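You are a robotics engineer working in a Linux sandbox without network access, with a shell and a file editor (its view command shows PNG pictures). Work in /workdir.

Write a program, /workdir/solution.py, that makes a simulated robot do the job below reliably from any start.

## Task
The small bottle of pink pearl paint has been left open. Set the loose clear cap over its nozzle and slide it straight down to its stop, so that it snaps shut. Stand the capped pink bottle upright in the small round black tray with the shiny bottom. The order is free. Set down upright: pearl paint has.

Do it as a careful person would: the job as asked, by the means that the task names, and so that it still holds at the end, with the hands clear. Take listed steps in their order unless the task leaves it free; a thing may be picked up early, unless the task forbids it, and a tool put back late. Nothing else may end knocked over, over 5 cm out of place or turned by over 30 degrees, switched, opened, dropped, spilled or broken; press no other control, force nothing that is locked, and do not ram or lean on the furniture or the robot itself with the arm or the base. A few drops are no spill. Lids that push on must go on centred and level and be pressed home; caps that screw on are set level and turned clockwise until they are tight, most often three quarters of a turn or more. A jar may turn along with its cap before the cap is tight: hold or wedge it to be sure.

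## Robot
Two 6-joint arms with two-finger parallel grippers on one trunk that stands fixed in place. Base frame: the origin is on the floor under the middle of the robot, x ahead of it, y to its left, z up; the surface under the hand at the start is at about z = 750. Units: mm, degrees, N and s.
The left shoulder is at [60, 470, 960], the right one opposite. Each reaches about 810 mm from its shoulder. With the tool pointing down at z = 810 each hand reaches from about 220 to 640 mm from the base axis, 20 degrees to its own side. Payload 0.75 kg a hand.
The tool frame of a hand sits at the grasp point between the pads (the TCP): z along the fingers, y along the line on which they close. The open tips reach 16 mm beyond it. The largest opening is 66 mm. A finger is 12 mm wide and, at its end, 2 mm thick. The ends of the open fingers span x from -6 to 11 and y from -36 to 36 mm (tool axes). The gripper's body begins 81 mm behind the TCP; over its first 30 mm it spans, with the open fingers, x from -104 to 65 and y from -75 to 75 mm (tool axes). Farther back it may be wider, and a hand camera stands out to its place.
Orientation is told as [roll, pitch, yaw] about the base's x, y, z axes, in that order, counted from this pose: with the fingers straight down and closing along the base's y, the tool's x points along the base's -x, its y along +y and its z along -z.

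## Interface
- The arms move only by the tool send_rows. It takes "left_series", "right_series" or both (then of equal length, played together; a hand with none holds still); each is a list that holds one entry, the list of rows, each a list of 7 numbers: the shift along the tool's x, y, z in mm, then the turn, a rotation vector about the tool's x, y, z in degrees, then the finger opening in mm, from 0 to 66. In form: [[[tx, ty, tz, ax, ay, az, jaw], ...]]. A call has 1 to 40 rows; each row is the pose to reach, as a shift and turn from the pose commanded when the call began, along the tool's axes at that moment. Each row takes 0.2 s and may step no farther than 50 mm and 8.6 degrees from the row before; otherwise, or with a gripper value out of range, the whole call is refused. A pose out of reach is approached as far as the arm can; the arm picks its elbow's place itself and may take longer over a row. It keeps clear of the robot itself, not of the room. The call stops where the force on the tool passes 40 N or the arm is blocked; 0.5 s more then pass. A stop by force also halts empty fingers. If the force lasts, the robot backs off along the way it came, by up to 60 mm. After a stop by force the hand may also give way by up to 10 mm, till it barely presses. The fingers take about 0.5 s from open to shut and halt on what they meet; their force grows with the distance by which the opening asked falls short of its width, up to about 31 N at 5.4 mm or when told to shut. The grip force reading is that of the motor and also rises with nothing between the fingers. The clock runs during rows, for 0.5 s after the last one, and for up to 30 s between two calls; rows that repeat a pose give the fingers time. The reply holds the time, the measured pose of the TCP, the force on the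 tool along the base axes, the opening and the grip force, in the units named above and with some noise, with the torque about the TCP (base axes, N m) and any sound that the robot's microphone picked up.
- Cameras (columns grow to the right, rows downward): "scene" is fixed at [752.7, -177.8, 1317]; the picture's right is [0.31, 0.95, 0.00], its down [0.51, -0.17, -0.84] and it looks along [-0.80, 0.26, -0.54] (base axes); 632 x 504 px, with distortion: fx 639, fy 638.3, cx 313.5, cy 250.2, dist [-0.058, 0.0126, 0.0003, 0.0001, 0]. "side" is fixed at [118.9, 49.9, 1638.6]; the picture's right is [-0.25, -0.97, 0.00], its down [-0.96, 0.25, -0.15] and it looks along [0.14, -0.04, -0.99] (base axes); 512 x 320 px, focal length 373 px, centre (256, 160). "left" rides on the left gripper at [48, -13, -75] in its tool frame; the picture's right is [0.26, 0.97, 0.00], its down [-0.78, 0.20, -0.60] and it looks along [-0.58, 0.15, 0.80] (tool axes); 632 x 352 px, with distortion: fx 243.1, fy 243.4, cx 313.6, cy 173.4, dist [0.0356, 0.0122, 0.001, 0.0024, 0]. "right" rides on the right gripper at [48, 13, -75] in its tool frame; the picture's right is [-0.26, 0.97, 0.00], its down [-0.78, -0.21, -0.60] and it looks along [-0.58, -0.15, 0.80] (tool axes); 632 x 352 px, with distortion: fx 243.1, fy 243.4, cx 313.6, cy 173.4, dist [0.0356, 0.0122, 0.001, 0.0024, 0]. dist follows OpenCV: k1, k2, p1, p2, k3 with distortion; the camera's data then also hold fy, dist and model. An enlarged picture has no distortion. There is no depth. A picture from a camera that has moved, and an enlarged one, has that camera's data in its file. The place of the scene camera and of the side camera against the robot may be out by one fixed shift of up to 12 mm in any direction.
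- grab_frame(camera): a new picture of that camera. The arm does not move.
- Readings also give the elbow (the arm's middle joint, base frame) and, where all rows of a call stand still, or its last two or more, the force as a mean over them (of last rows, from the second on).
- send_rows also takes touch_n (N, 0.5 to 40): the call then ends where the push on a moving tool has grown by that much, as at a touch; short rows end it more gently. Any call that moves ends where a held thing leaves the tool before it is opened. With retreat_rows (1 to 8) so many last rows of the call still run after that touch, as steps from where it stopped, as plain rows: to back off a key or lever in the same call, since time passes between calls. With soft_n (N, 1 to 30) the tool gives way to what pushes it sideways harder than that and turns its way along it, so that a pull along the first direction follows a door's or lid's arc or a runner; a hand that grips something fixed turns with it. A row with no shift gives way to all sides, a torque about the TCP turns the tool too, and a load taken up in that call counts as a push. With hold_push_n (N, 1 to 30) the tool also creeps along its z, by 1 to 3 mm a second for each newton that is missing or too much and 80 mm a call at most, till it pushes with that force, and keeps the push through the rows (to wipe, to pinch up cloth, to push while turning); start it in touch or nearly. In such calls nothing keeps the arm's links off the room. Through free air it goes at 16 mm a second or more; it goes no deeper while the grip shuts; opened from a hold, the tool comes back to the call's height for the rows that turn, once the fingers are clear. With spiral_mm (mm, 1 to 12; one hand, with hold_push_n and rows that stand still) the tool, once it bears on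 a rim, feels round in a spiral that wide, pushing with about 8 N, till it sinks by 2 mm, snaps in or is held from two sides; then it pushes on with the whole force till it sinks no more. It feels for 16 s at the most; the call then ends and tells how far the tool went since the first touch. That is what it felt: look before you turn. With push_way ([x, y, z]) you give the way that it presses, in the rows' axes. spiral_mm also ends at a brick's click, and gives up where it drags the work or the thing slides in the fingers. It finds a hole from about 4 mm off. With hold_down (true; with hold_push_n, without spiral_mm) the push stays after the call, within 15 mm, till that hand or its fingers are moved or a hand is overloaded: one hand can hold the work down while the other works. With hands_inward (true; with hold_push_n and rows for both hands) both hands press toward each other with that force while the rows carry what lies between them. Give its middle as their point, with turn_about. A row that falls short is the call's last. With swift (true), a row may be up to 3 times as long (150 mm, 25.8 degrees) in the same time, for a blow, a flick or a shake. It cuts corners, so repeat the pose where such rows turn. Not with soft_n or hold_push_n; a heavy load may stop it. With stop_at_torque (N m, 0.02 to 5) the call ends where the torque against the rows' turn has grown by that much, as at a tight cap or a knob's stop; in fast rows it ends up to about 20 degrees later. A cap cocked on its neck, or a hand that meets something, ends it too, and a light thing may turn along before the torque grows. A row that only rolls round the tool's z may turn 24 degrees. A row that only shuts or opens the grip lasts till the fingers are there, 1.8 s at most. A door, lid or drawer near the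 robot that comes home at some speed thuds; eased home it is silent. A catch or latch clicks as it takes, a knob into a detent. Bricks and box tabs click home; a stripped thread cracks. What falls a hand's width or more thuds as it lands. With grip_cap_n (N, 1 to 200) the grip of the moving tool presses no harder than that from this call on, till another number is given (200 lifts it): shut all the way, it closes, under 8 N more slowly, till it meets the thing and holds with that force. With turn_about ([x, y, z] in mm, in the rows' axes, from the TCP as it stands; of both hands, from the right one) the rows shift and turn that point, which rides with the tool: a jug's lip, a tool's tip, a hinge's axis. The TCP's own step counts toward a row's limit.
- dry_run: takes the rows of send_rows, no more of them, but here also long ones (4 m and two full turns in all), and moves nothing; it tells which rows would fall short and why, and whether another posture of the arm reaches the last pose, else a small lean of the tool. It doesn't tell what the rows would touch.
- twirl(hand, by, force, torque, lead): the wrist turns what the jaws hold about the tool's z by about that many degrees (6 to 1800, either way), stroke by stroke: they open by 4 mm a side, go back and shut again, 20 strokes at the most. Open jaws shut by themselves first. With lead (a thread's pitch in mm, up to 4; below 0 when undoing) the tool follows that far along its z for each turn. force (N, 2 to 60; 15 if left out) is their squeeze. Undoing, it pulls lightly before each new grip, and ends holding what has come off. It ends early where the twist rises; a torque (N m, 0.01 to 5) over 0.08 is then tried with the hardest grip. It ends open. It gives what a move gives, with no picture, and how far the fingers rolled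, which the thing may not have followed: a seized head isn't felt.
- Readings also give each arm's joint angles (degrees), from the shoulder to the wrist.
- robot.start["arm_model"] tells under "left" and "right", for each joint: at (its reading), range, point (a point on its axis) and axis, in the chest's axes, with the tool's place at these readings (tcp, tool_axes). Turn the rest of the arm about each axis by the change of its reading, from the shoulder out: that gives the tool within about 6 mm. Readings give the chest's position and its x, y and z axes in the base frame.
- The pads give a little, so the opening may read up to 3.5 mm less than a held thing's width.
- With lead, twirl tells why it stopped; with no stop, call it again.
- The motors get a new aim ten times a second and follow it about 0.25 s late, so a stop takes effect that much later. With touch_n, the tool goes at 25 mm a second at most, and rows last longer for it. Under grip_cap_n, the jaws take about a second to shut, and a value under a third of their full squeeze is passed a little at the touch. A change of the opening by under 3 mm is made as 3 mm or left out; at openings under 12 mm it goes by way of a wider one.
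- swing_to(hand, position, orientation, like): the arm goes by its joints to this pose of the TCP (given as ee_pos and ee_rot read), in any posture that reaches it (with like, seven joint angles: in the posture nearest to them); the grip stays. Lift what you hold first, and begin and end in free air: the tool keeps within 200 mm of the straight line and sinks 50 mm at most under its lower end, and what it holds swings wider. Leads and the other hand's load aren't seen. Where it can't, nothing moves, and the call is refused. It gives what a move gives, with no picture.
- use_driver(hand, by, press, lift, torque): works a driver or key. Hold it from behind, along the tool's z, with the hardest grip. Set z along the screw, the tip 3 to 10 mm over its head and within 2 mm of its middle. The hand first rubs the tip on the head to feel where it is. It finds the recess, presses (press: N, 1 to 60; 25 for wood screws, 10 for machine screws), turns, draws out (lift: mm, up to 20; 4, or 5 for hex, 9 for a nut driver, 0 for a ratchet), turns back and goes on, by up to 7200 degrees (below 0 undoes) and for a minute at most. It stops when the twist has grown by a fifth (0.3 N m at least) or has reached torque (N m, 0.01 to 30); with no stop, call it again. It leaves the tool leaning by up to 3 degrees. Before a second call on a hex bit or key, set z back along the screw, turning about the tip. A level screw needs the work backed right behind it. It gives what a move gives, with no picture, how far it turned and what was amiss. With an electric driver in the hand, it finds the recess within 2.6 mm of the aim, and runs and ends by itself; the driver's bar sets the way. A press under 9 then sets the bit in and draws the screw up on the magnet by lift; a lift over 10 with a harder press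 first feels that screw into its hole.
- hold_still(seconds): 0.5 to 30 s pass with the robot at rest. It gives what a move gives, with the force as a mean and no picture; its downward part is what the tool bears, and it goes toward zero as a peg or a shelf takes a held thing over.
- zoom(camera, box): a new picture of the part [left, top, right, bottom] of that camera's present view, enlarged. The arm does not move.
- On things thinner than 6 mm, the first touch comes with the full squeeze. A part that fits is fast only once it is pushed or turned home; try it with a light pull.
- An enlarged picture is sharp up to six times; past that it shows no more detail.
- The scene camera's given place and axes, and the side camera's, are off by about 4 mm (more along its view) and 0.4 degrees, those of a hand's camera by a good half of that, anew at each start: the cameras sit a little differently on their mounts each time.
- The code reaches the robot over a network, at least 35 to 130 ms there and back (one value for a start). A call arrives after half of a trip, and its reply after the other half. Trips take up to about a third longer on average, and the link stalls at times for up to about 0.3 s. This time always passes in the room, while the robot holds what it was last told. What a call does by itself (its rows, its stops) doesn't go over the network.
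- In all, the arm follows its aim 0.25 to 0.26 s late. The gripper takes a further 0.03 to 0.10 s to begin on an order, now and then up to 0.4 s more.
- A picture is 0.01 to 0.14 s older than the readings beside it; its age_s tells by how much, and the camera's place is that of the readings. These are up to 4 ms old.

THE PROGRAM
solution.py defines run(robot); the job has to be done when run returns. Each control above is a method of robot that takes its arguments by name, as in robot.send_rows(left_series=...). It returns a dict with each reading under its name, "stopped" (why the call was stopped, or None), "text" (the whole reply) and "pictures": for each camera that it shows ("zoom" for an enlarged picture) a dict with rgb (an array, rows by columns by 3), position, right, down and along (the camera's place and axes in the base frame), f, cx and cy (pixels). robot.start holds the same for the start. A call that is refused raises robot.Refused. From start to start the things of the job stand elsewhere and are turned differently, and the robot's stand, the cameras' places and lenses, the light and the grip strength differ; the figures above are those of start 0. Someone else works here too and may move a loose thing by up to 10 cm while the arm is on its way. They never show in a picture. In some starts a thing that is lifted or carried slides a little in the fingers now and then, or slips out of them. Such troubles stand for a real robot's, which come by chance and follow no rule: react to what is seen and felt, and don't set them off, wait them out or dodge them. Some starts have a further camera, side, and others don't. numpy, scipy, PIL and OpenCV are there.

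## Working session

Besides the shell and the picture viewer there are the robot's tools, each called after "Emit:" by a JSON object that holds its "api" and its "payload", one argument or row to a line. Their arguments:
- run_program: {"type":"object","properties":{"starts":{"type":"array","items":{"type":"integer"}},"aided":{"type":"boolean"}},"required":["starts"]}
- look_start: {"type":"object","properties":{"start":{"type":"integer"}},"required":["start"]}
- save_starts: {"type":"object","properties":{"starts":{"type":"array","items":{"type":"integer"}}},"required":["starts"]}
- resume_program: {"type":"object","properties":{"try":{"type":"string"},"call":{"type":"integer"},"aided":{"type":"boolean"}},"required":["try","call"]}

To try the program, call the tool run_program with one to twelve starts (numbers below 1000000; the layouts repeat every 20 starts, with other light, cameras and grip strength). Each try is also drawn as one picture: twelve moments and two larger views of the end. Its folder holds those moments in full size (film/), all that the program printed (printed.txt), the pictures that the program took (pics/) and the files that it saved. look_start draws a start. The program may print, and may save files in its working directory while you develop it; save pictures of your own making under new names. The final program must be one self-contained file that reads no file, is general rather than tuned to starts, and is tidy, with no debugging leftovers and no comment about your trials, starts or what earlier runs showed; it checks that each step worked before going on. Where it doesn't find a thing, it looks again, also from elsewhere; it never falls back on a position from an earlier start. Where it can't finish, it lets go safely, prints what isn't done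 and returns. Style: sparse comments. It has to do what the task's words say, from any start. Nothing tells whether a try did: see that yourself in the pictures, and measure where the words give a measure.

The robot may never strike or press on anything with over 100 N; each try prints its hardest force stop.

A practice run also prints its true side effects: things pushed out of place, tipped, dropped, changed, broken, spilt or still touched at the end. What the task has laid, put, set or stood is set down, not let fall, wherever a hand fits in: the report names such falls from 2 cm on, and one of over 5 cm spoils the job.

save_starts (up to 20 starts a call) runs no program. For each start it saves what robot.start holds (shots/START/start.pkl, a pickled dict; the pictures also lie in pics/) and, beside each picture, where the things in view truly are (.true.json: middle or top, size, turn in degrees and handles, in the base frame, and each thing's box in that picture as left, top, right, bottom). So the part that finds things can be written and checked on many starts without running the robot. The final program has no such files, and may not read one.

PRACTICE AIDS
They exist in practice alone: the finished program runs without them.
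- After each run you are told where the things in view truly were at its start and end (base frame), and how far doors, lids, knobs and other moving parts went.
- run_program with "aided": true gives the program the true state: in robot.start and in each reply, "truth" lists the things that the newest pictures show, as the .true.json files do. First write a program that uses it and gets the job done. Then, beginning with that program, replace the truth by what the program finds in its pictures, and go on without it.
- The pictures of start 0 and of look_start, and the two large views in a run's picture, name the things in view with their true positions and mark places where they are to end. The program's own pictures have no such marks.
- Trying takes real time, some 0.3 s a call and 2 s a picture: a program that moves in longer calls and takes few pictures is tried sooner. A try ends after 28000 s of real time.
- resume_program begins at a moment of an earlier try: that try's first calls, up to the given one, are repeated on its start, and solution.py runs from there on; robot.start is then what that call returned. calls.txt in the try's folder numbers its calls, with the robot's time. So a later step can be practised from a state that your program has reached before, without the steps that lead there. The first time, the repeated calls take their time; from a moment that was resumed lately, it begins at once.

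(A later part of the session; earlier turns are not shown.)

```bash
cd /workdir && ls && ls runs | tail -30 && wc -l src/*.py && cat src/f_job.py
```

```text
__pycache__
build.sh
dev
hook.sh
pics
runs
shots
solution.py
src
src_v1
src_v2
start0
tools_summary.py
020_start72
020_start73
020_start74
020_start75
020_start76
020_start77
020_start78
020_start79
021_start80
021_start81
021_start82
021_start83
022_start84
022_start85
022_start86
022_start87
022_start88
022_start89
023_start90
023_start91
023_start92
023_start93
023_start94
023_start95
024_start100
024_start95
024_start96
024_start97
024_start98
024_start99
   59 src/a_head.py
   54 src/b_shapes.py
  226 src/c_vision.py
  276 src/d_hand.py
  117 src/e_plan.py
  487 src/f_job.py
 1219 total

# ---------------------------------------------------------------- the job

TRAY_FLOOR = TABLE + 2
BETWEEN_ARMS = np.array([320.0, 0.0, TABLE])
LEANING = [turn([a, b, 0]) for a in (0, -4, 4) for b in (0, -4, 4)]
LYING = [turn(a * UP) @ turn([0, 90, 0]) for a in range(0, 360, 12)]
TURNED = [turn(a * UP) for a in range(0, 45, 9)]
SWEEPS = [(140, 1000, (255, 345, 435)), (40, 950, (225, 290, 360, 430)), (250, 970, (235, 310, 390, 470))]

# What a hand holds: the thing in the tool's axes, the opening that it was last seen with, and where it came from.
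Load = namedtuple('Load', 'hand held width origin')


class Replan(Exception):
    """Things are not as they were planned for, but their places are known."""


def convincing(seen, share):
    return seen is not None and seen.share >= share and seen.score > (0.55 if seen.shape is CAP else 0.45)


class Job:
    def __init__(self, robot):
        self.hands = [Hand(robot, 'right'), Hand(robot, 'left')]
        self.scene = Camera(robot, 'scene')
        self.known, self.lost = {}, set()
        self.load = None
        self.cap_tried = self.snapped = self.done = False

    # ---- seeing

    def others(self, *shapes):
        return [seen for seen in self.known.values() if all(seen.shape is not shape for shape in shapes)]

    def knows(self, shape):
        return shape.name in self.known and shape.name not in self.lost

    def off_tray(self, seen):
        return apart(seen.foot, self.known[TRAY.name].foot) if TRAY.name in self.known else np.inf

    def accept(self, camera, seen):
        if isinstance(camera, Hand) and seen.upright and seen.shape.name in GRIP and seen.share > 0.75:
            seen = camera.level(seen, TRAY_FLOOR if self.off_tray(seen) < 35 else TABLE)
        self.known[seen.shape.name] = seen
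        self.lost.discard(seen.shape.name)
        return seen

    def identify(self, camera, shape, spot, reach, cover=()):
        """Looks closely at a spot for the shape, standing or lying."""
        span = np.linalg.norm(np.vstack(shape.parts) - shape.middle, axis=1).max()
        points = spot + span * np.vstack([np.eye(3), -np.eye(3)]) * [1, 1, 0 if shape is TRAY else 1]
        view = camera.look(points, reach)
        if view is None:
            return None
        if shape is TRAY:
            starts = [spot + reach * np.array([x, y, 0]) for x in (0, -0.6, 0.6) for y in (0, -0.6, 0.6)]
            fits = [match(view, shape, start, TURNED, reach / 2, [20, 20, 3, 0.3, 0.3, 8], cover) for start in starts]
        else:
            high, low = (view.lift(view.project(spot), TABLE + z) for z in (shape.middle[2], girth(shape)))
            fits = [match(view, shape, high, LEANING, reach, [20, 20, 15, 4, 4, 4], cover),
                    match(view, shape, low, LYING, reach, [20, 20, 10, 6, 6, 10], cover, tries=2)]
            tolerance = 12 + 0.05 * np.linalg.norm(spot - view.place)
            fits = [seen for seen in fits if seen and abs((seen.middle - (high if seen.upright else low))[2]) < tolerance]
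        fits = [seen for seen in fits if convincing(seen, 0.25 if shape is TRAY and cover else 0.45)]
        return max(fits, key=lambda seen: seen.score + (0.2 * seen.share if shape is TRAY else 0), default=None)

    def scan(self, camera, shapes, cover=()):
        """Searches a camera's whole view for the shapes."""
        view = None
        for shape in shapes:
            if view is None:
                view = camera.look()
                view.fingers += list(cover)
            for spot in candidates(view, shape)[:3 if shape is CAP else 2]:
                seen = self.identify(camera, shape, spot, 30 if shape is TRAY else 10, cover)
                if seen and (shape is not CAP or clearance(seen.middle[None], self.others(CAP, TRAY)) > 2):
                    self.accept(camera, seen)
                    view = None
                    break

    def survey(self, wanted):
        """Passes the hands over the table until the wanted shape, and if possible the others, are known."""
        def missing():
            shapes = [BOTTLE, TRAY, OTHER_BOTTLE] + ([] if self.snapped else [CAP])
            return [shape for shape in shapes if not self.knows(shape)]

        for y, z, xs in SWEEPS:
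            for hand in self.hands:
                for x in xs:
                    place, R = np.array([x, hand.sign * y, z], float), tool_axes(-15 * hand.sign)
                    if missing() and hand.arm.slack(*hand.raw(place, R)) > 15:
                        self.travel(hand, place, R)
                        hand.grip(66)
                        hand.calibrate()
                        self.scan(hand, missing())
            if missing():
                self.park(*self.hands)
                self.scan(self.scene, missing())
            if self.knows(wanted):
                return

    def find(self, shape):
        if not self.knows(shape):
            self.survey(shape)
        if not self.knows(shape):
            raise Setback(f'the {shape.name} cannot be found')
        return self.known[shape.name]

    def track(self, hand, seen, reach, cover=()):
        """Fits a thing again close to where it is expected."""
        view = hand.look(np.vstack(seen.clouds), reach)
        again = view and match(view, seen.shape, seen.middle, [seen.axes], reach, [10, 10, 8, 4, 4, 4], cover)
        if not convincing(again, 0.3):
            raise Setback(f'the {seen.shape.name} is lost from sight')
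        return again

    def locate(self, hand, seen):
        """Finds a thing on arriving above it, also if it has been moved meanwhile."""
        name = seen.shape.name
        cover = hand.to_room(self.load.held).clouds if self.load else []
        if seen.shape is TRAY:
            cover += [cloud for other in self.others(CAP, TRAY) for cloud in other.clouds]
        again = self.identify(hand, seen.shape, seen.middle, 22, cover)
        if again:
            return self.accept(hand, again)
        self.lost.add(name)
        for camera in (hand, self.scene):
            self.scan(camera, [seen.shape], cover)
            if self.knows(seen.shape):
                return self.known[name]
        raise Setback(f'the {name} is no longer where it was')

    def confirm(self, hand, seen):
        again = self.locate(hand, seen)
        if apart(again.middle, seen.middle) > 35 or angle_between(again.axis, seen.axis) > 20:
            raise Replan
        return again

    def wears_cap(self, hand, bottle):
        """Under the clear cap the nozzle looks much paler than the bottle's shoulder."""
        view = hand.look(np.vstack(bottle.clouds), 5)
        if view is None:
            raise Replan
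        return pinkness(view, bottle, 12.6, 44) - pinkness(view, bottle, 3.0, 74) > 0.19

    def weigh_up(self):
        """Measures anew how the thing sits in the fingers."""
        hand, held, width, _ = self.load
        if hand.opening < 6:
            raise Setback(f'the {held.shape.name} has slipped out')
        seen, R = hand.to_room(held), hand.pose()[1]
        shape = held.shape._replace(parts=held.shape.parts[:3])  # without the nozzle, which the cap may veil
        view = hand.look(np.vstack(seen.clouds), 8)
        behind = [cloud for other in self.others(TRAY) for cloud in other.clouds]
        doubt = [4, 1, 4, 1.5, 10, 1.5]
        best = view and refine(view, shape, seen.foot, seen.axes, view.fingers + behind, doubt, R)
        steady = abs(hand.opening - width) < 0.6
        if view and not (steady and best and best.score > 0.77):
            swings = [turn(a * R[:, 1]) @ seen.axes for a in (0, -8, 8, -16, 16, -28, 28)]
            for drop in np.array([0, 0.2, 0.4, 0.6]) * shape.middle[2]:
                slid = match(view, shape, seen.middle - drop * UP, swings, 5, doubt, behind, R, tries=2)
                if convincing(slid, 0.7 * best.share if best else 0.3) and slid.score > (best.score if best else 0) + 0.05:
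                    best = slid
        best = best and best._replace(shape=held.shape)
        if convincing(best, 0.2):
            self.load = self.load._replace(held=hand.to_tool(best), width=hand.opening)
        elif not steady:
            raise Setback(f'the {held.shape.name} has shifted in the fingers')

    # ---- moving

    def free_spots(self, shape, near):
        """Places between the arms with room around them, nearest first."""
        spots = [np.array([x, y, TABLE], float) for x in range(270, 391, 30) for y in range(-150, 151, 30)]
        spots = [spot for spot in spots if all(apart(spot, seen.middle) > 85 for seen in self.others(shape))]
        return sorted(spots, key=lambda spot: apart(spot, near))

    def lift(self, hand):
        p = hand.pose()[0]
        if p[2] < CRUISE - 6:
            hand.go(at_height(p, CRUISE))

    def park(self, *hands):
        for hand in hands:
            home = np.array([300.0, 380.0 * hand.sign, 1000.0])
            if not hand.aim_known or np.linalg.norm(hand.pose()[0] - home) > 40:
                if hand.pose()[0][2] < 925:
                    hand.shift((945 - hand.pose()[0][2]) * UP)
                hand.swing(home, tool_axes(-15 * hand.sign))

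    def travel(self, hand, p, R):
        self.park(*(other for other in self.hands if other is not hand or not hand.aim_known))
        self.lift(hand)
        hand.go(p, R)

    def approach(self, hand, seen, p, R):
        """Brings the hand above the pose (p, R) and finds the thing again from there."""
        self.travel(hand, way_in(p, R)[0], R)
        hand.calibrate()
        self.scan(hand, [shape for shape in (BOTTLE, OTHER_BOTTLE) if shape is not seen.shape])
        return self.confirm(hand, seen)

    def pick(self, hand, seen, R, part=lambda seen: seen):
        """Grips a thing, or that part of it, with the thing kept in view on the way down."""
        def follow(again):
            nonlocal seen, R
            if not seen.upright:
                R = turn((azimuth(again.axis) - azimuth(seen.axis)) * UP) @ R
            seen = again
            return grip_place(part(seen), R)

        shape = part(seen).shape
        opening = GRIP[shape.name].opening
        p = follow(self.approach(hand, seen, grip_place(part(seen), R), R))
        if clearance(p + gripper_points(opening) @ R.T, self.others(CAP, seen.shape)) < 1:
            raise Replan
        hand.grip(opening)
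        for place, tolerance in zip(way_in(p, R), (6.0, 2.5)):
            hand.settle(place, R, tolerance, step=10)
        p = follow(self.accept(hand, self.track(hand, seen, 10)))
        for _ in range(4):
            hand.settle(p, R, 0.9, step=10)
            p = follow(self.track(hand, seen, 6))
            if np.linalg.norm(p - hand.pose()[0]) < 1.8:
                break
        hand.grip(0)
        if hand.opening < 2 * girth(shape) - 7.5:
            raise Setback(f'the fingers missed the {shape.name}')
        self.load = Load(hand, hand.to_tool(part(seen)), hand.opening, at_height(seen.middle, TABLE))
        self.known.pop(shape.name, None)
        return seen

    def stance_at(self, goal, others):
        """The easiest axes for holding the load in the place and attitude of the goal; None if there are none."""
        effort, R = best_stance(self.load.hand, goal, tilt_of(self.load.held.axis), others)
        return R if effort < np.inf else None

    def new_stance(self, goal, others):
        R = self.stance_at(goal, others)
        if R is None:
            raise Setback(f'the {self.load.hand.name} hand cannot get to the new place')
        return R

    def hold_over(self, goal, R, height=0.0):
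        """The tool's pose, near those axes, that holds the load that high above the goal and in its attitude."""
        held = self.load.held
        R = turn_onto(R @ held.axis, goal.axis) @ R
        return goal.foot + height * UP - R @ held.foot, R

    def carry(self, goal, R):
        """Takes the load above the goal, as low as what stands in the way allows, and checks it after each leg."""
        hand, held, *_ = self.load
        seen = hand.to_room(held)
        height, room = (TABLE + 30, 35) if seen.upright and goal.upright else (TABLE + 45, 90)
        way = np.linspace(at_height(seen.middle, TABLE + 45), at_height(goal.middle, TABLE + 45), 20)
        if BOTTLE.name in self.lost or clearance(way, self.others(TRAY, CAP)) < room:
            height = TABLE + 112
        hand.go(hand.pose()[0] + max(0.0, height - seen.foot[2]) * UP, step=8)
        for _ in range(8):
            self.weigh_up()
            p, R = self.hold_over(goal, R, height - goal.foot[2])
            legs = 1 + np.linalg.norm(p - hand.pose()[0]) // 70
            hand.go(*hand.part_way(p, R, 1 / legs), step=10)
            if legs == 1:
                break
        self.weigh_up()

    def set_down(self, goal, R, gap=5.0):
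        """Lowers the load into the place and attitude of the goal, feeling for the last gap, lets go and leaves."""
        hand = self.load.hand
        p, R = self.hold_over(goal, R)
        hand.go(p + (gap + 9) * UP, R, step=8)
        hand.settle(p + gap * UP, R, 1.5, step=8)
        if not hand.bear_down(p, R, 3.0, p[2] - 12):
            raise Setback(f'the {goal.shape.name} did not touch down')
        self.known[goal.shape.name] = goal
        self.let_go(hand)

    def let_go(self, hand):
        self.load = None
        hand.go(load=0)
        hand.grip(hand.opening + 20)
        p, R = hand.pose()
        hand.go(way_in(p, R)[1], R, step=8)
        self.lift(hand)

    # ---- the steps

    def restand(self, seen):
        """Stands a thing between the arms, or lays it so that it can be stood up next; False if no hand can."""
        shape, others = seen.shape, self.others(seen.shape)
        spots = self.free_spots(shape, BETWEEN_ARMS if seen.upright else seen.middle)[:8]
        goals = [standing(shape, spot) for spot in spots]
        if not seen.upright:
            goals += [lying(shape, spot, yaw) for spot in spots for yaw in (60, -60)]
        for goal in goals:
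            plan = best_carry(self.hands, seen, goal, others, others)
            upright = standing(shape, at_height(goal.middle, TABLE))
            if plan and (goal.upright or best_carry(self.hands, goal, upright, others, others)):
                break
        else:
            return False
        hand, R0, R = plan
        self.pick(hand, seen, R0)
        if shape is CAP and goal.upright:
            axis = R @ self.load.held.axis
            goal = goal._replace(foot=goal.foot + girth(CAP) * np.hypot(*axis[:2]) * UP, axes=turn_onto(UP, axis))
        self.carry(goal, R)
        self.set_down(goal, R)
        self.locate(hand, goal)
        return True

    def rearrange(self, *things):
        """Moves the first of these things that a hand can get at to a better place."""
        if not any(self.restand(seen) for seen in things):
            self.lost.add(things[0].shape.name)
            raise Setback(f'no hand can get at the {things[0].shape.name}')

    def seat_stance(self, bottle):
        """A plan for holding the cap on that bottle, or None."""
        others = self.others(CAP, BOTTLE)
        return best_carry(self.hands, cap_on(bottle), cap_on(bottle), others, others)

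    def cap_bottle(self, cap, bottle):
        plan = cap.upright and best_carry(self.hands, cap, cap_on(bottle), self.others(CAP), self.others(CAP, BOTTLE))
        if not plan:
            return self.rearrange(cap, bottle) if self.seat_stance(bottle) else self.rearrange(bottle)
        hand, R0, R = plan
        self.pick(hand, cap, R0)
        self.cap_tried = True
        self.lift(hand)
        for _ in range(4):
            p, R = self.hold_over(cap_on(standing(BOTTLE, bottle.foot)), R, 46)
            hand.go(p - 20 * at_height(R[:, 2], 0), R)
            before, bottle = bottle, self.locate(hand, bottle)
            if not bottle.upright:
                raise Setback('the pink bottle has fallen')
            if apart(bottle.foot, before.foot) < 8:
                break
            R = self.new_stance(cap_on(standing(BOTTLE, bottle.foot)), self.others(CAP, BOTTLE))
        self.weigh_up()
        for height in (32, 24, 24, 24, 24):
            hand.settle(*self.hold_over(cap_on(bottle), R, height), 0.8 if height < 30 else 4.0, step=8)
            if abs(hand.opening - self.load.width) > 0.6:
                self.weigh_up()
            bottle = self.accept(hand, self.track(hand, bottle, 8, hand.to_room(self.load.held).clouds))
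            cap = hand.to_room(self.load.held)
            if height < 30 and apart(cap.foot, bottle.foot) < 1.2 and angle_between(cap.axis, UP) < 1.5:
                break
        p, R = self.hold_over(cap_on(bottle), R)
        hand.settle(p + 12 * UP, R, 0.9, step=4)
        again = self.track(hand, bottle, 6, hand.to_room(self.load.held).clouds)
        if apart(again.foot, bottle.foot) > 4 or not again.upright:
            raise Setback('the nozzle has not gone into the cap')
        hand.settle(p + 4 * UP, R, 0.9, step=3)
        self.press(bottle, R)

    def press(self, bottle, R):
        """Presses the held cap home, harder each time, until the bottle follows a light pull."""
        hand, held, *_ = self.load
        p, R = self.hold_over(cap_on(bottle), R)
        self.load = None
        for push in (16.0, 23.0, 30.0):
            hand.bear_down(p, R, push, p[2] - 5)
            hand.go(load=0)
            seated = hand.pose()[0]
            for _ in range(3):
                if hand.pose()[0][2] < seated[2] + 5.5:
                    hand.go(seated + 8 * UP, R, step=3, load=0)
            try:
                raised = self.track(hand, bottle, 10, hand.to_room(held).clouds)
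            finally:
                hand.bear_down(seated, R, 3.0, seated[2] - 5)
            self.snapped = raised.foot[2] > bottle.foot[2] + 3.5
            if self.snapped:
                return self.let_go(hand)
        raise Setback('the cap does not snap shut')

    def look_at(self, bottle):
        """Brings a hand above the standing bottle, ready to take its cap."""
        plan = self.seat_stance(bottle)
        if plan is None:
            self.rearrange(bottle)
            raise Replan
        hand, R, _ = plan
        return hand, R, self.approach(hand, bottle, grip_place(cap_on(bottle), R), R)

    def deliver(self, bottle, tray):
        goal = standing(BOTTLE, at_height(tray.foot, TRAY_FLOOR))
        others = self.others(BOTTLE)
        plan = best_carry(self.hands, bottle, goal, others, others)
        if plan is None:
            return self.rearrange(bottle)
        hand, R0, R = plan
        self.pick(hand, bottle, R0)
        for _ in range(4):
            self.carry(goal, R)
            tray = self.locate(hand, tray)
            before, goal = goal, standing(BOTTLE, at_height(tray.foot, TRAY_FLOOR))
            if apart(goal.foot, before.foot) < 8:
                break
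            R = self.new_stance(goal, self.others(BOTTLE))
        self.set_down(goal, R)
        self.inspect(hand, self.confirm(hand, goal))

    def inspect(self, hand, bottle):
        self.snapped = self.wears_cap(hand, bottle)
        self.confirm(hand, self.known[TRAY.name])
        self.done = self.snapped and bottle.upright and self.off_tray(bottle) < 18

    def advance(self):
        """Does the next thing that is needed."""
        bottle = self.find(BOTTLE)
        if not bottle.upright:
            return self.rearrange(bottle)
        if self.snapped:
            tray = self.find(TRAY)
            if self.off_tray(bottle) >= 18:
                return self.deliver(bottle, tray)
            hand, _, bottle = self.look_at(bottle)
            return self.inspect(hand, bottle)
        if self.cap_tried and not self.knows(CAP):
            hand, R, bottle = self.look_at(bottle)
            if self.wears_cap(hand, bottle):
                return self.press(self.pick(hand, bottle, R, cap_on), R)
        self.cap_bottle(self.find(CAP), self.find(BOTTLE))

    def put_back(self):
        """Sets the load down where it came from, or else at the nearest free place."""
        hand, held, _, origin = self.load
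        self.load = self.load._replace(width=hand.opening)
        if not hand.aim_known:
            p, R = hand.pose()
            hand.swing(p + 25 * UP, R)
        seen = hand.to_room(held)
        for spot in [origin] + self.free_spots(held.shape, seen.middle):
            goal = standing(held.shape, spot) if seen.axis[2] > 0.7 else lying(held.shape, spot, azimuth(seen.axis))
            R = self.stance_at(goal, self.others(held.shape))
            if R is not None:
                self.carry(goal, R)
                return self.set_down(goal, R, gap=12.0)

    def free_hands(self):
        """Lowers what may still be held until it rests, lets go and takes the hands away."""
        load, self.load = self.load, None
        if load and load.hand.opening > 6:
            load.hand.bear_down(*load.hand.pose(), 3.0, TABLE + 10)
        for hand in self.hands:
            if hand.jaw == 0 or hand.pose()[0][2] < CRUISE - 15:
                hand.grip(np.clip(hand.opening + 20, 30, 66))
                hand.shift(-42 * hand.pose()[1][:, 2])
        self.park(*self.hands)

    def recover(self):
        if self.load and self.load.hand.opening > 6:
            self.put_back()
        self.free_hands()

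    def left_undone(self):
        bottle = self.known.get(BOTTLE.name)
        steps = {'the cap is not snapped onto the pink bottle': self.snapped,
                 'the pink bottle is not standing in the tray': bottle and bottle.upright and self.off_tray(bottle) < 18}
        return [text for text, holds in steps.items() if not holds] or ['the result could not be checked']


def run(robot):
    job = Job(robot)
    step, setbacks = job.advance, 0
    for _ in range(40):
        try:
            step()
            step = job.advance
        except Replan:
            step = job.advance
        except (Setback, robot.Refused) as trouble:
            print(f'Setback: {trouble}.')
            step, setbacks = job.recover, setbacks + 1
        if job.done or setbacks > 8:
            break
    for _ in range(3):
        try:
            job.free_hands()
            break
        except (Setback, robot.Refused) as trouble:
            print(f'Setback: {trouble}.')
    print('The pink bottle stands capped in the tray.' if job.done else f'Not done: {"; ".join(job.left_undone())}.')
```

```bash
cd /workdir && cat src/a_head.py src/b_shapes.py src/c_vision.py
```

```text
"""Cap the pink pearl paint bottle and stand it in the black tray."""
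import copy
from collections import namedtuple

import cv2
import numpy as np
from scipy.spatial.transform import Rotation

TABLE = 750.0
PLATE_EDGE, PLATE_TOP = 200.0, 790.0  # the plate that the arms stand on
UP = np.array([0.0, 0.0, 1.0])
DOWN = np.diag([-1.0, 1.0, -1.0])


def turn(vector):
    return cv2.Rodrigues(np.radians(np.asarray(vector, float)))[0]


def turn_vector(R):
    return Rotation.from_matrix(R).as_rotvec(degrees=True)


def unit(v):
    return v / (np.linalg.norm(v) + 1e-12)


def angle_between(a, b):
    return np.degrees(np.arctan2(np.linalg.norm(np.cross(a, b)), a @ b))


def turn_onto(a, b):
    return turn(unit(np.cross(a, b)) * angle_between(a, b))


def heading(yaw):
    return turn(yaw * UP)[:, 0]


def azimuth(v):
    return np.degrees(np.arctan2(v[1], v[0]))


def apart(a, b):
    return np.linalg.norm((a - b)[:2])


def at_height(p, z):
    return np.array([p[0], p[1], z])


def tool_axes(yaw, tilt=0.0):
    """Fingers down, leaning by tilt so that they point along yaw."""
    return turn(yaw * UP) @ turn([0, -tilt, 0]) @ DOWN


def tilt_of(up):
    """The lean of the fingers against an upward direction that is given in the tool's axes."""
    return np.degrees(np.arctan2(-up[0], -up[2]))


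# ---------------------------------------------------------------- shapes

# Pictures are read as pinkness, blueness and brightness of the logarithmic colours.
CHANNELS = np.float32([[0.5, -1, 0.5], [-0.5, 0, 0.5], [1 / 3, 1 / 3, 1 / 3]])
PINK, COOL, BRIGHT = range(3)
EDGE_WEIGHTS = np.float32([2.0, 2.0, 1.0])

# A shape is a set of convex parts; a sign tells whether a part has more of the colour than its surroundings.
Shape = namedtuple('Shape', 'name parts signs channel contrast grain middle')


class Sighting(namedtuple('Sighting', 'shape foot axes score share', defaults=(1.0, 1.0))):
    @property
    def axis(self):
        return self.axes[:, 2]

    @property
    def middle(self):
        return self.foot + self.axes @ self.shape.middle

    @property
    def upright(self):
        return angle_between(self.axis, UP) < 12

    @property
    def clouds(self):
        return [self.foot + part @ self.axes.T for part in self.shape.parts]


def lathe(*profile, sides=40):
    a = np.linspace(0, 2 * np.pi, sides, endpoint=False)
    return np.vstack([np.c_[r * np.cos(a), r * np.sin(a), np.full(sides, z)] for r, z in profile])


def fingers(opening):
    finger = np.array([[x, y + opening / 2, z] for xs, ys, z in (((-2, 8), (0, 1.85), 16), ((-24.3, 20.1), (6.4, 29.8), -45))
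                       for x in xs for y in ys])
    return Shape('fingers', [finger, finger * [1, -1, 1]], [1, 1], COOL, 0.01, 1.0, np.array([3.0, 0, 10]))


SEAT = 65.2
BOTTLE = Shape('pink bottle',
               [lathe((12.78, 6), (12.78, 39.45)),
                lathe((12.85, 39.45), (12.85, 42.1), (12.17, 47.6), (10.16, 52.2), (7.25, 54.1)),
                lathe((7.69, 53.5), (7.69, 62.5), (7.05, 65.0)),
                lathe((4.53, 65.4), (4.1, 69.5), (1.1, 82.8))],
               [-1, 1, 0, 0.4], PINK, 0.02, 1.0, 45 * UP)
OTHER_BOTTLE = BOTTLE._replace(name='blue bottle')
CAP = Shape('cap',
            [lathe((7.4, 0), (6.92, 7.6), (6.2, 11.3), (3.84, 15.3)), lathe((3.14, 15.3), (2.93, 18.9), (1.92, 20.6))],
            [1, 0], PINK, 0.004, 0.5, 9 * UP)
TRAY = Shape('tray', [lathe((47, 11), (47, 12), sides=8)], [1], COOL, 0.03, 2.0, 12 * UP)


# ---------------------------------------------------------------- pictures

class View:
    """A picture without distortion, with its camera's place."""

    def __init__(self, picture):
        self.rgb = picture['rgb']
        self.size = np.array(self.rgb.shape[1::-1])
        self.place = np.array(picture['position'], float)
        self.axes = np.array([picture[k] for k in ('right', 'down', 'along')], float)
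        self.f = picture['f']
        self.centre = np.array([picture['cx'], picture['cy']]) - 0.5
        self.fingers = []
        self.cache = {}

    def smooth(self, blur):
        if blur not in self.cache:
            self.cache[blur] = cv2.GaussianBlur(self.rgb.astype(np.float32), (0, 0), blur) + 8
        return self.cache[blur]

    def colours(self, blur):
        return np.log(self.smooth(blur)) @ CHANNELS.T

    def sample(self, uv, blur):
        return cv2.remap(self.smooth(blur), uv.astype(np.float32), None, cv2.INTER_LINEAR,
                         borderMode=cv2.BORDER_REPLICATE)

    def project(self, points):
        d = (points - self.place) @ self.axes.T
        return self.centre + self.f * d[..., :2] / np.maximum(d[..., 2:], 5.0)

    def lift(self, uv, z):
        ray = np.r_[(uv - self.centre) / self.f, 1] @ self.axes
        return self.place + ray * (z - self.place[2]) / min(ray[2], -1e-3)

    def scale(self, point):
        return self.f / max((point - self.place) @ self.axes[2], 5.0)

    def shows(self, uv, margin=0):
        return np.all((uv >= margin) & (uv <= self.size - 1 - margin), axis=-1)

    def hull(self, cloud):
        uv = self.project(cloud)
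        order = cv2.convexHull(uv.astype(np.float32), returnPoints=False)[:, 0]
        side = np.roll(uv[order], -1, 0) - uv[order]
        length = np.linalg.norm(side, axis=1)
        return order, uv[order], length, side[:, ::-1] * [1, -1] / (length[:, None] + 1e-9)

    def hidden(self, uv, cloud, margin):
        _, corners, length, normals = self.hull(cloud)
        keep = length > 1e-3
        return (uv @ normals[keep].T - (corners * normals).sum(1)[keep]).max(1) < margin

    def open_area(self, clouds, margin):
        mask = np.ones(self.rgb.shape[:2], np.uint8)
        for cloud in clouds:
            cv2.fillConvexPoly(mask, np.round(self.hull(cloud)[1]).astype(np.int32), 0)
        return cv2.erode(mask, np.ones((2 * margin + 1,) * 2, np.uint8))


def outline(view, shape, origin, axes, cover):
    """Visible edge points of a shape (in its own axes), their normals and their colour's sign."""
    clouds = [origin + part @ axes.T for part in shape.parts]
    depth = [np.linalg.norm(cloud.mean(0) - view.place) for cloud in clouds]
    spacing = np.clip(shape.grain * view.scale(origin), 2, 5)
    cover = [(cloud, 4) for cloud in cover]
    points, normals, signs = [], [], []
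    for k in np.argsort(depth):
        order, _, length, normal = view.hull(clouds[k])
        ends = np.cumsum(length)
        along = np.arange(0, ends[-1], max(spacing, ends[-1] / 1500))
        i = np.searchsorted(ends, along, side='right')
        a, b = order[i], np.roll(order, -1)[i]
        share = 1 - (ends[i] - along) / length[i]
        far = (clouds[k] - view.place) @ view.axes[2]
        share = share * far[a] / (share * far[a] + (1 - share) * far[b])
        body = shape.parts[k][a] + share[:, None] * (shape.parts[k][b] - shape.parts[k][a])
        uv = view.project(origin + body @ axes.T)
        seen = view.shows(uv, 4)
        for cloud, margin in cover:
            seen &= ~view.hidden(uv, cloud, margin)
        cover.append((clouds[k], 2))
        points.append(body[seen])
        normals.append(normal[i][seen])
        signs.append(np.full(seen.sum(), shape.signs[k]))
    return np.vstack(points), np.vstack(normals), np.concatenate(signs)


def slide(view, shape, origin, guesses, cover, reach):
    """Slides the outline over the picture, for each guess of the axes; best matches first."""
    scale = view.scale(origin)
    shrink = max(1.0, shape.grain * scale)
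    small = lambda image: cv2.resize(image, None, fx=1 / shrink, fy=1 / shrink, interpolation=cv2.INTER_AREA)
    colour = cv2.GaussianBlur(small(view.colours(1.0)[..., shape.channel]), (0, 0), 1.0)
    slope = np.dstack(np.gradient(colour)[::-1])
    slope /= np.linalg.norm(slope, axis=2, keepdims=True) + shape.contrast
    slope *= small(view.open_area(cover, int(2 * shrink)))[..., None]
    pad = int(reach * scale / shrink) + 1
    slope = np.pad(slope, ((pad, pad), (pad, pad), (0, 0))).astype(np.float32)
    matches = []
    for axes in guesses:
        start = origin - axes @ shape.middle
        body, normals, signs = outline(view, shape, start, axes, [])
        if np.abs(signs).sum() < 8:
            continue
        cells = np.round((view.project(start + body @ axes.T) + 0.5) / shrink - 0.5).astype(int)
        cells = np.clip(cells, 0, np.array(colour.shape[::-1]) - 1)
        kernel = np.zeros(colour.shape + (2,), np.float32)
        np.add.at(kernel, (cells[:, 1], cells[:, 0]), -normals * signs[:, None] / np.abs(signs).sum())
        scores = cv2.matchTemplate(slope, kernel, cv2.TM_CCORR)
        _, score, _, best = cv2.minMaxLoc(scores)
        shift = (np.array(best) - pad) * shrink / scale @ view.axes[:2]
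        matches.append((score, start + shift, axes))
    return sorted(matches, key=lambda match: -match[0])


def edge_offsets(view, shape, uv, normals, signs, reach):
    """How far along each normal the picture's edge lies, and how clear that edge is."""
    stride = max(1.0, reach / 5)
    steps = np.arange(-6, 7) * stride if reach > 5 else np.arange(-reach - 1, reach + 2.0)
    rgb = view.sample(uv[:, None] + steps[None, :, None] * normals[:, None], 2.0 if stride > 2 else 1.0)
    colours = (np.log(rgb) if reach > 5 else rgb / rgb.mean(1, keepdims=True)) @ CHANNELS.T
    slope = (colours[:, :-2] - colours[:, 2:]) / 2
    strength = np.linalg.norm(slope * EDGE_WEIGHTS, axis=2)
    if reach > 5:
        signed = slope[..., shape.channel] * signs[:, None] * EDGE_WEIGHTS[shape.channel]
        strength = np.where(signs[:, None] != 0, np.maximum(signed, 0), 0.3 * strength)
    steps = steps[1:-1]
    best = (strength * np.exp(-0.5 * (steps / reach) ** 2)).argmax(1).clip(1, len(steps) - 2)
    before, peak, after = (strength[np.arange(len(uv)), best + k] for k in (-1, 0, 1))
    fine = (0.5 * (after - before) / np.maximum(2 * peak - before - after, 1e-6)).clip(-1, 1)
    return steps[best] + fine * stride, peak / (peak + 0.02)


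def refine(view, shape, origin, axes, cover, doubt, frame=np.eye(3)):
    """Fits the outline to the edges; doubt is how far shift and turn may stray along the frame's axes."""
    stiffness = np.kron(np.eye(2), frame) @ np.diag(np.asarray(doubt, float) ** -2) @ np.kron(np.eye(2), frame).T
    moved = np.zeros(6)
    grain = shape.grain * view.scale(origin)
    for reach in [max(6.0, k * grain) for k in (4, 3, 2, 1.5)] + [4, 3, 2, 2]:
        body, normals, signs = outline(view, shape, origin, axes, cover)
        if len(body) < 20:
            return None
        points = origin + body @ axes.T
        offsets, clear = edge_offsets(view, shape, view.project(points), normals, signs, reach)
        d = (points - view.place) @ view.axes.T
        pull = np.c_[normals, -(normals * d[:, :2]).sum(1) / d[:, 2]] @ view.axes * view.f / d[:, 2:]
        pivot = origin + axes @ shape.middle
        jacobian = np.c_[pull, np.radians(np.cross(points - pivot, pull))]
        step, spread = np.zeros(6), 0.35 * reach
        for width in (3, 1.5, 1, 1):
            weights = clear / (1 + ((jacobian @ step - offsets) / (width * spread)) ** 2) / (2 * spread) ** 2
            step = np.linalg.solve((jacobian.T * weights) @ jacobian + stiffness,
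                                   (jacobian.T * weights) @ offsets - stiffness @ moved)
        moved += step
        axes = turn(step[3:]) @ axes
        origin = pivot + step[:3] - axes @ shape.middle
    uv = view.project(origin + np.vstack(shape.parts) @ axes.T)
    free = view.shows(uv)
    for cloud in cover:
        free &= ~view.hidden(uv, cloud, 0)
    return Sighting(shape, origin, axes, agreement(view, shape, origin, axes, cover), free.mean())


def agreement(view, shape, origin, axes, cover):
    """From 0 to 1: how well the picture's colour changes across the outline as it should."""
    body, normals, signs = outline(view, shape, origin, axes, cover)
    if np.abs(signs).sum() < 15:
        return 0.0
    uv = view.project(origin + body @ axes.T)
    gap = max(2.0, 1.2 * shape.grain * view.scale(origin))
    ways = np.stack([-normals, normals, normals[:, ::-1] * [1, -1], normals[:, ::-1] * [-1, 1]], 1)
    colour = np.log(view.sample(uv[:, None] + gap * ways, 2.0 if gap > 3 else 1.0)) @ CHANNELS[shape.channel]
    across, along = colour[:, 0] - colour[:, 1], colour[:, 2] - colour[:, 3]
    return float(signs @ (across / (np.hypot(across, along) + 2 * shape.contrast)) / np.abs(signs).sum())


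def match(view, shape, middle, guesses, reach, doubt, cover=(), frame=np.eye(3), tries=1):
    cover = view.fingers + list(cover)
    found = [refine(view, shape, origin, axes, cover, doubt, frame)
             for _, origin, axes in slide(view, shape, middle, guesses, cover, reach)[:tries]]
    return max(filter(None, found), key=lambda s: s.score, default=None)


def pinkness(view, seen, radius, height):
    """The colour of a ring on a round thing, where it faces the camera."""
    ring = seen.foot + lathe((radius, height)) @ seen.axes.T
    facing = (ring - ring.mean(0)) @ (view.place - ring.mean(0))
    uv = view.project(ring[facing > 0.6 * facing.max()])
    return np.median(np.log(view.sample(uv[None], 1.0)[0]) @ CHANNELS[PINK])


def candidates(view, shape):
    """Places on the table that have the shape's colours, likeliest first."""
    x, y = np.meshgrid(np.arange(180, 640, 2.0), np.arange(-380, 440, 2.0), indexing='ij')
    grid = np.dstack([x, y, np.full_like(x, TABLE + shape.middle[2])])
    uv = view.project(grid).astype(np.float32)
    seen = cv2.remap(view.open_area(view.fingers, 4), uv, None, cv2.INTER_NEAREST).astype(np.float32)
    if seen.sum() < 500:
        return []
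    colours = np.log(view.sample(uv, 0.8)) @ CHANNELS.T
    pink, cool, bright = np.moveaxis(colours - np.median(colours[seen > 0], 0), 2, 0)

    def around(values, mm):
        return cv2.GaussianBlur((values * seen).astype(np.float32), (0, 0), mm / 2)

    if shape is CAP:
        spots = np.stack([around(c, 3) / np.maximum(around(1, 3), 0.7) for c in (pink, cool, bright)])
        rings = np.stack([np.roll(spots, np.round(9 * heading(a)[:2]).astype(int), (1, 2)) for a in range(0, 360, 30)])
        rosy, pale, _ = spots - np.percentile(rings, 75, axis=0)
        light = spots[2] - np.median(rings[:, 2], 0)
        score = np.minimum(rosy / 0.04, 1) + np.clip(pale / 0.2, -0.5, 0.3) + 4 * np.minimum(light + 0.05, 0)
        score -= 8 * np.percentile(np.abs(rings[:, 0]), 75, axis=0) + 3 * (1 - around(1, 4))
        score -= 3 * around((np.abs(around(pink, 1.5)) > 0.18) | (bright > 1.2), 6)
    elif shape is TRAY:
        score = around((around(cool, 2) > 0.06) & (bright < -0.2) & (np.abs(around(pink, 3)) < 0.15) & (x > 200), 25)
        score -= around(bright > 0.5, 25)
    else:
        paint = (pink > 0.15) & (cool > 0.35) if shape is OTHER_BOTTLE else (pink > 0.25) & (cool < 0.35)
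        score = around(paint, 6) * (0.5 + np.minimum(10 * around(pink < -0.08, 15), 0.5))
    score = score * seen
    window = np.ones((31, 31) if shape is TRAY else (15, 15), np.uint8)
    peaks = (score >= cv2.dilate(score, window)) & (score > 0.33)
    return list(grid[peaks][np.argsort(-score[peaks])])
```

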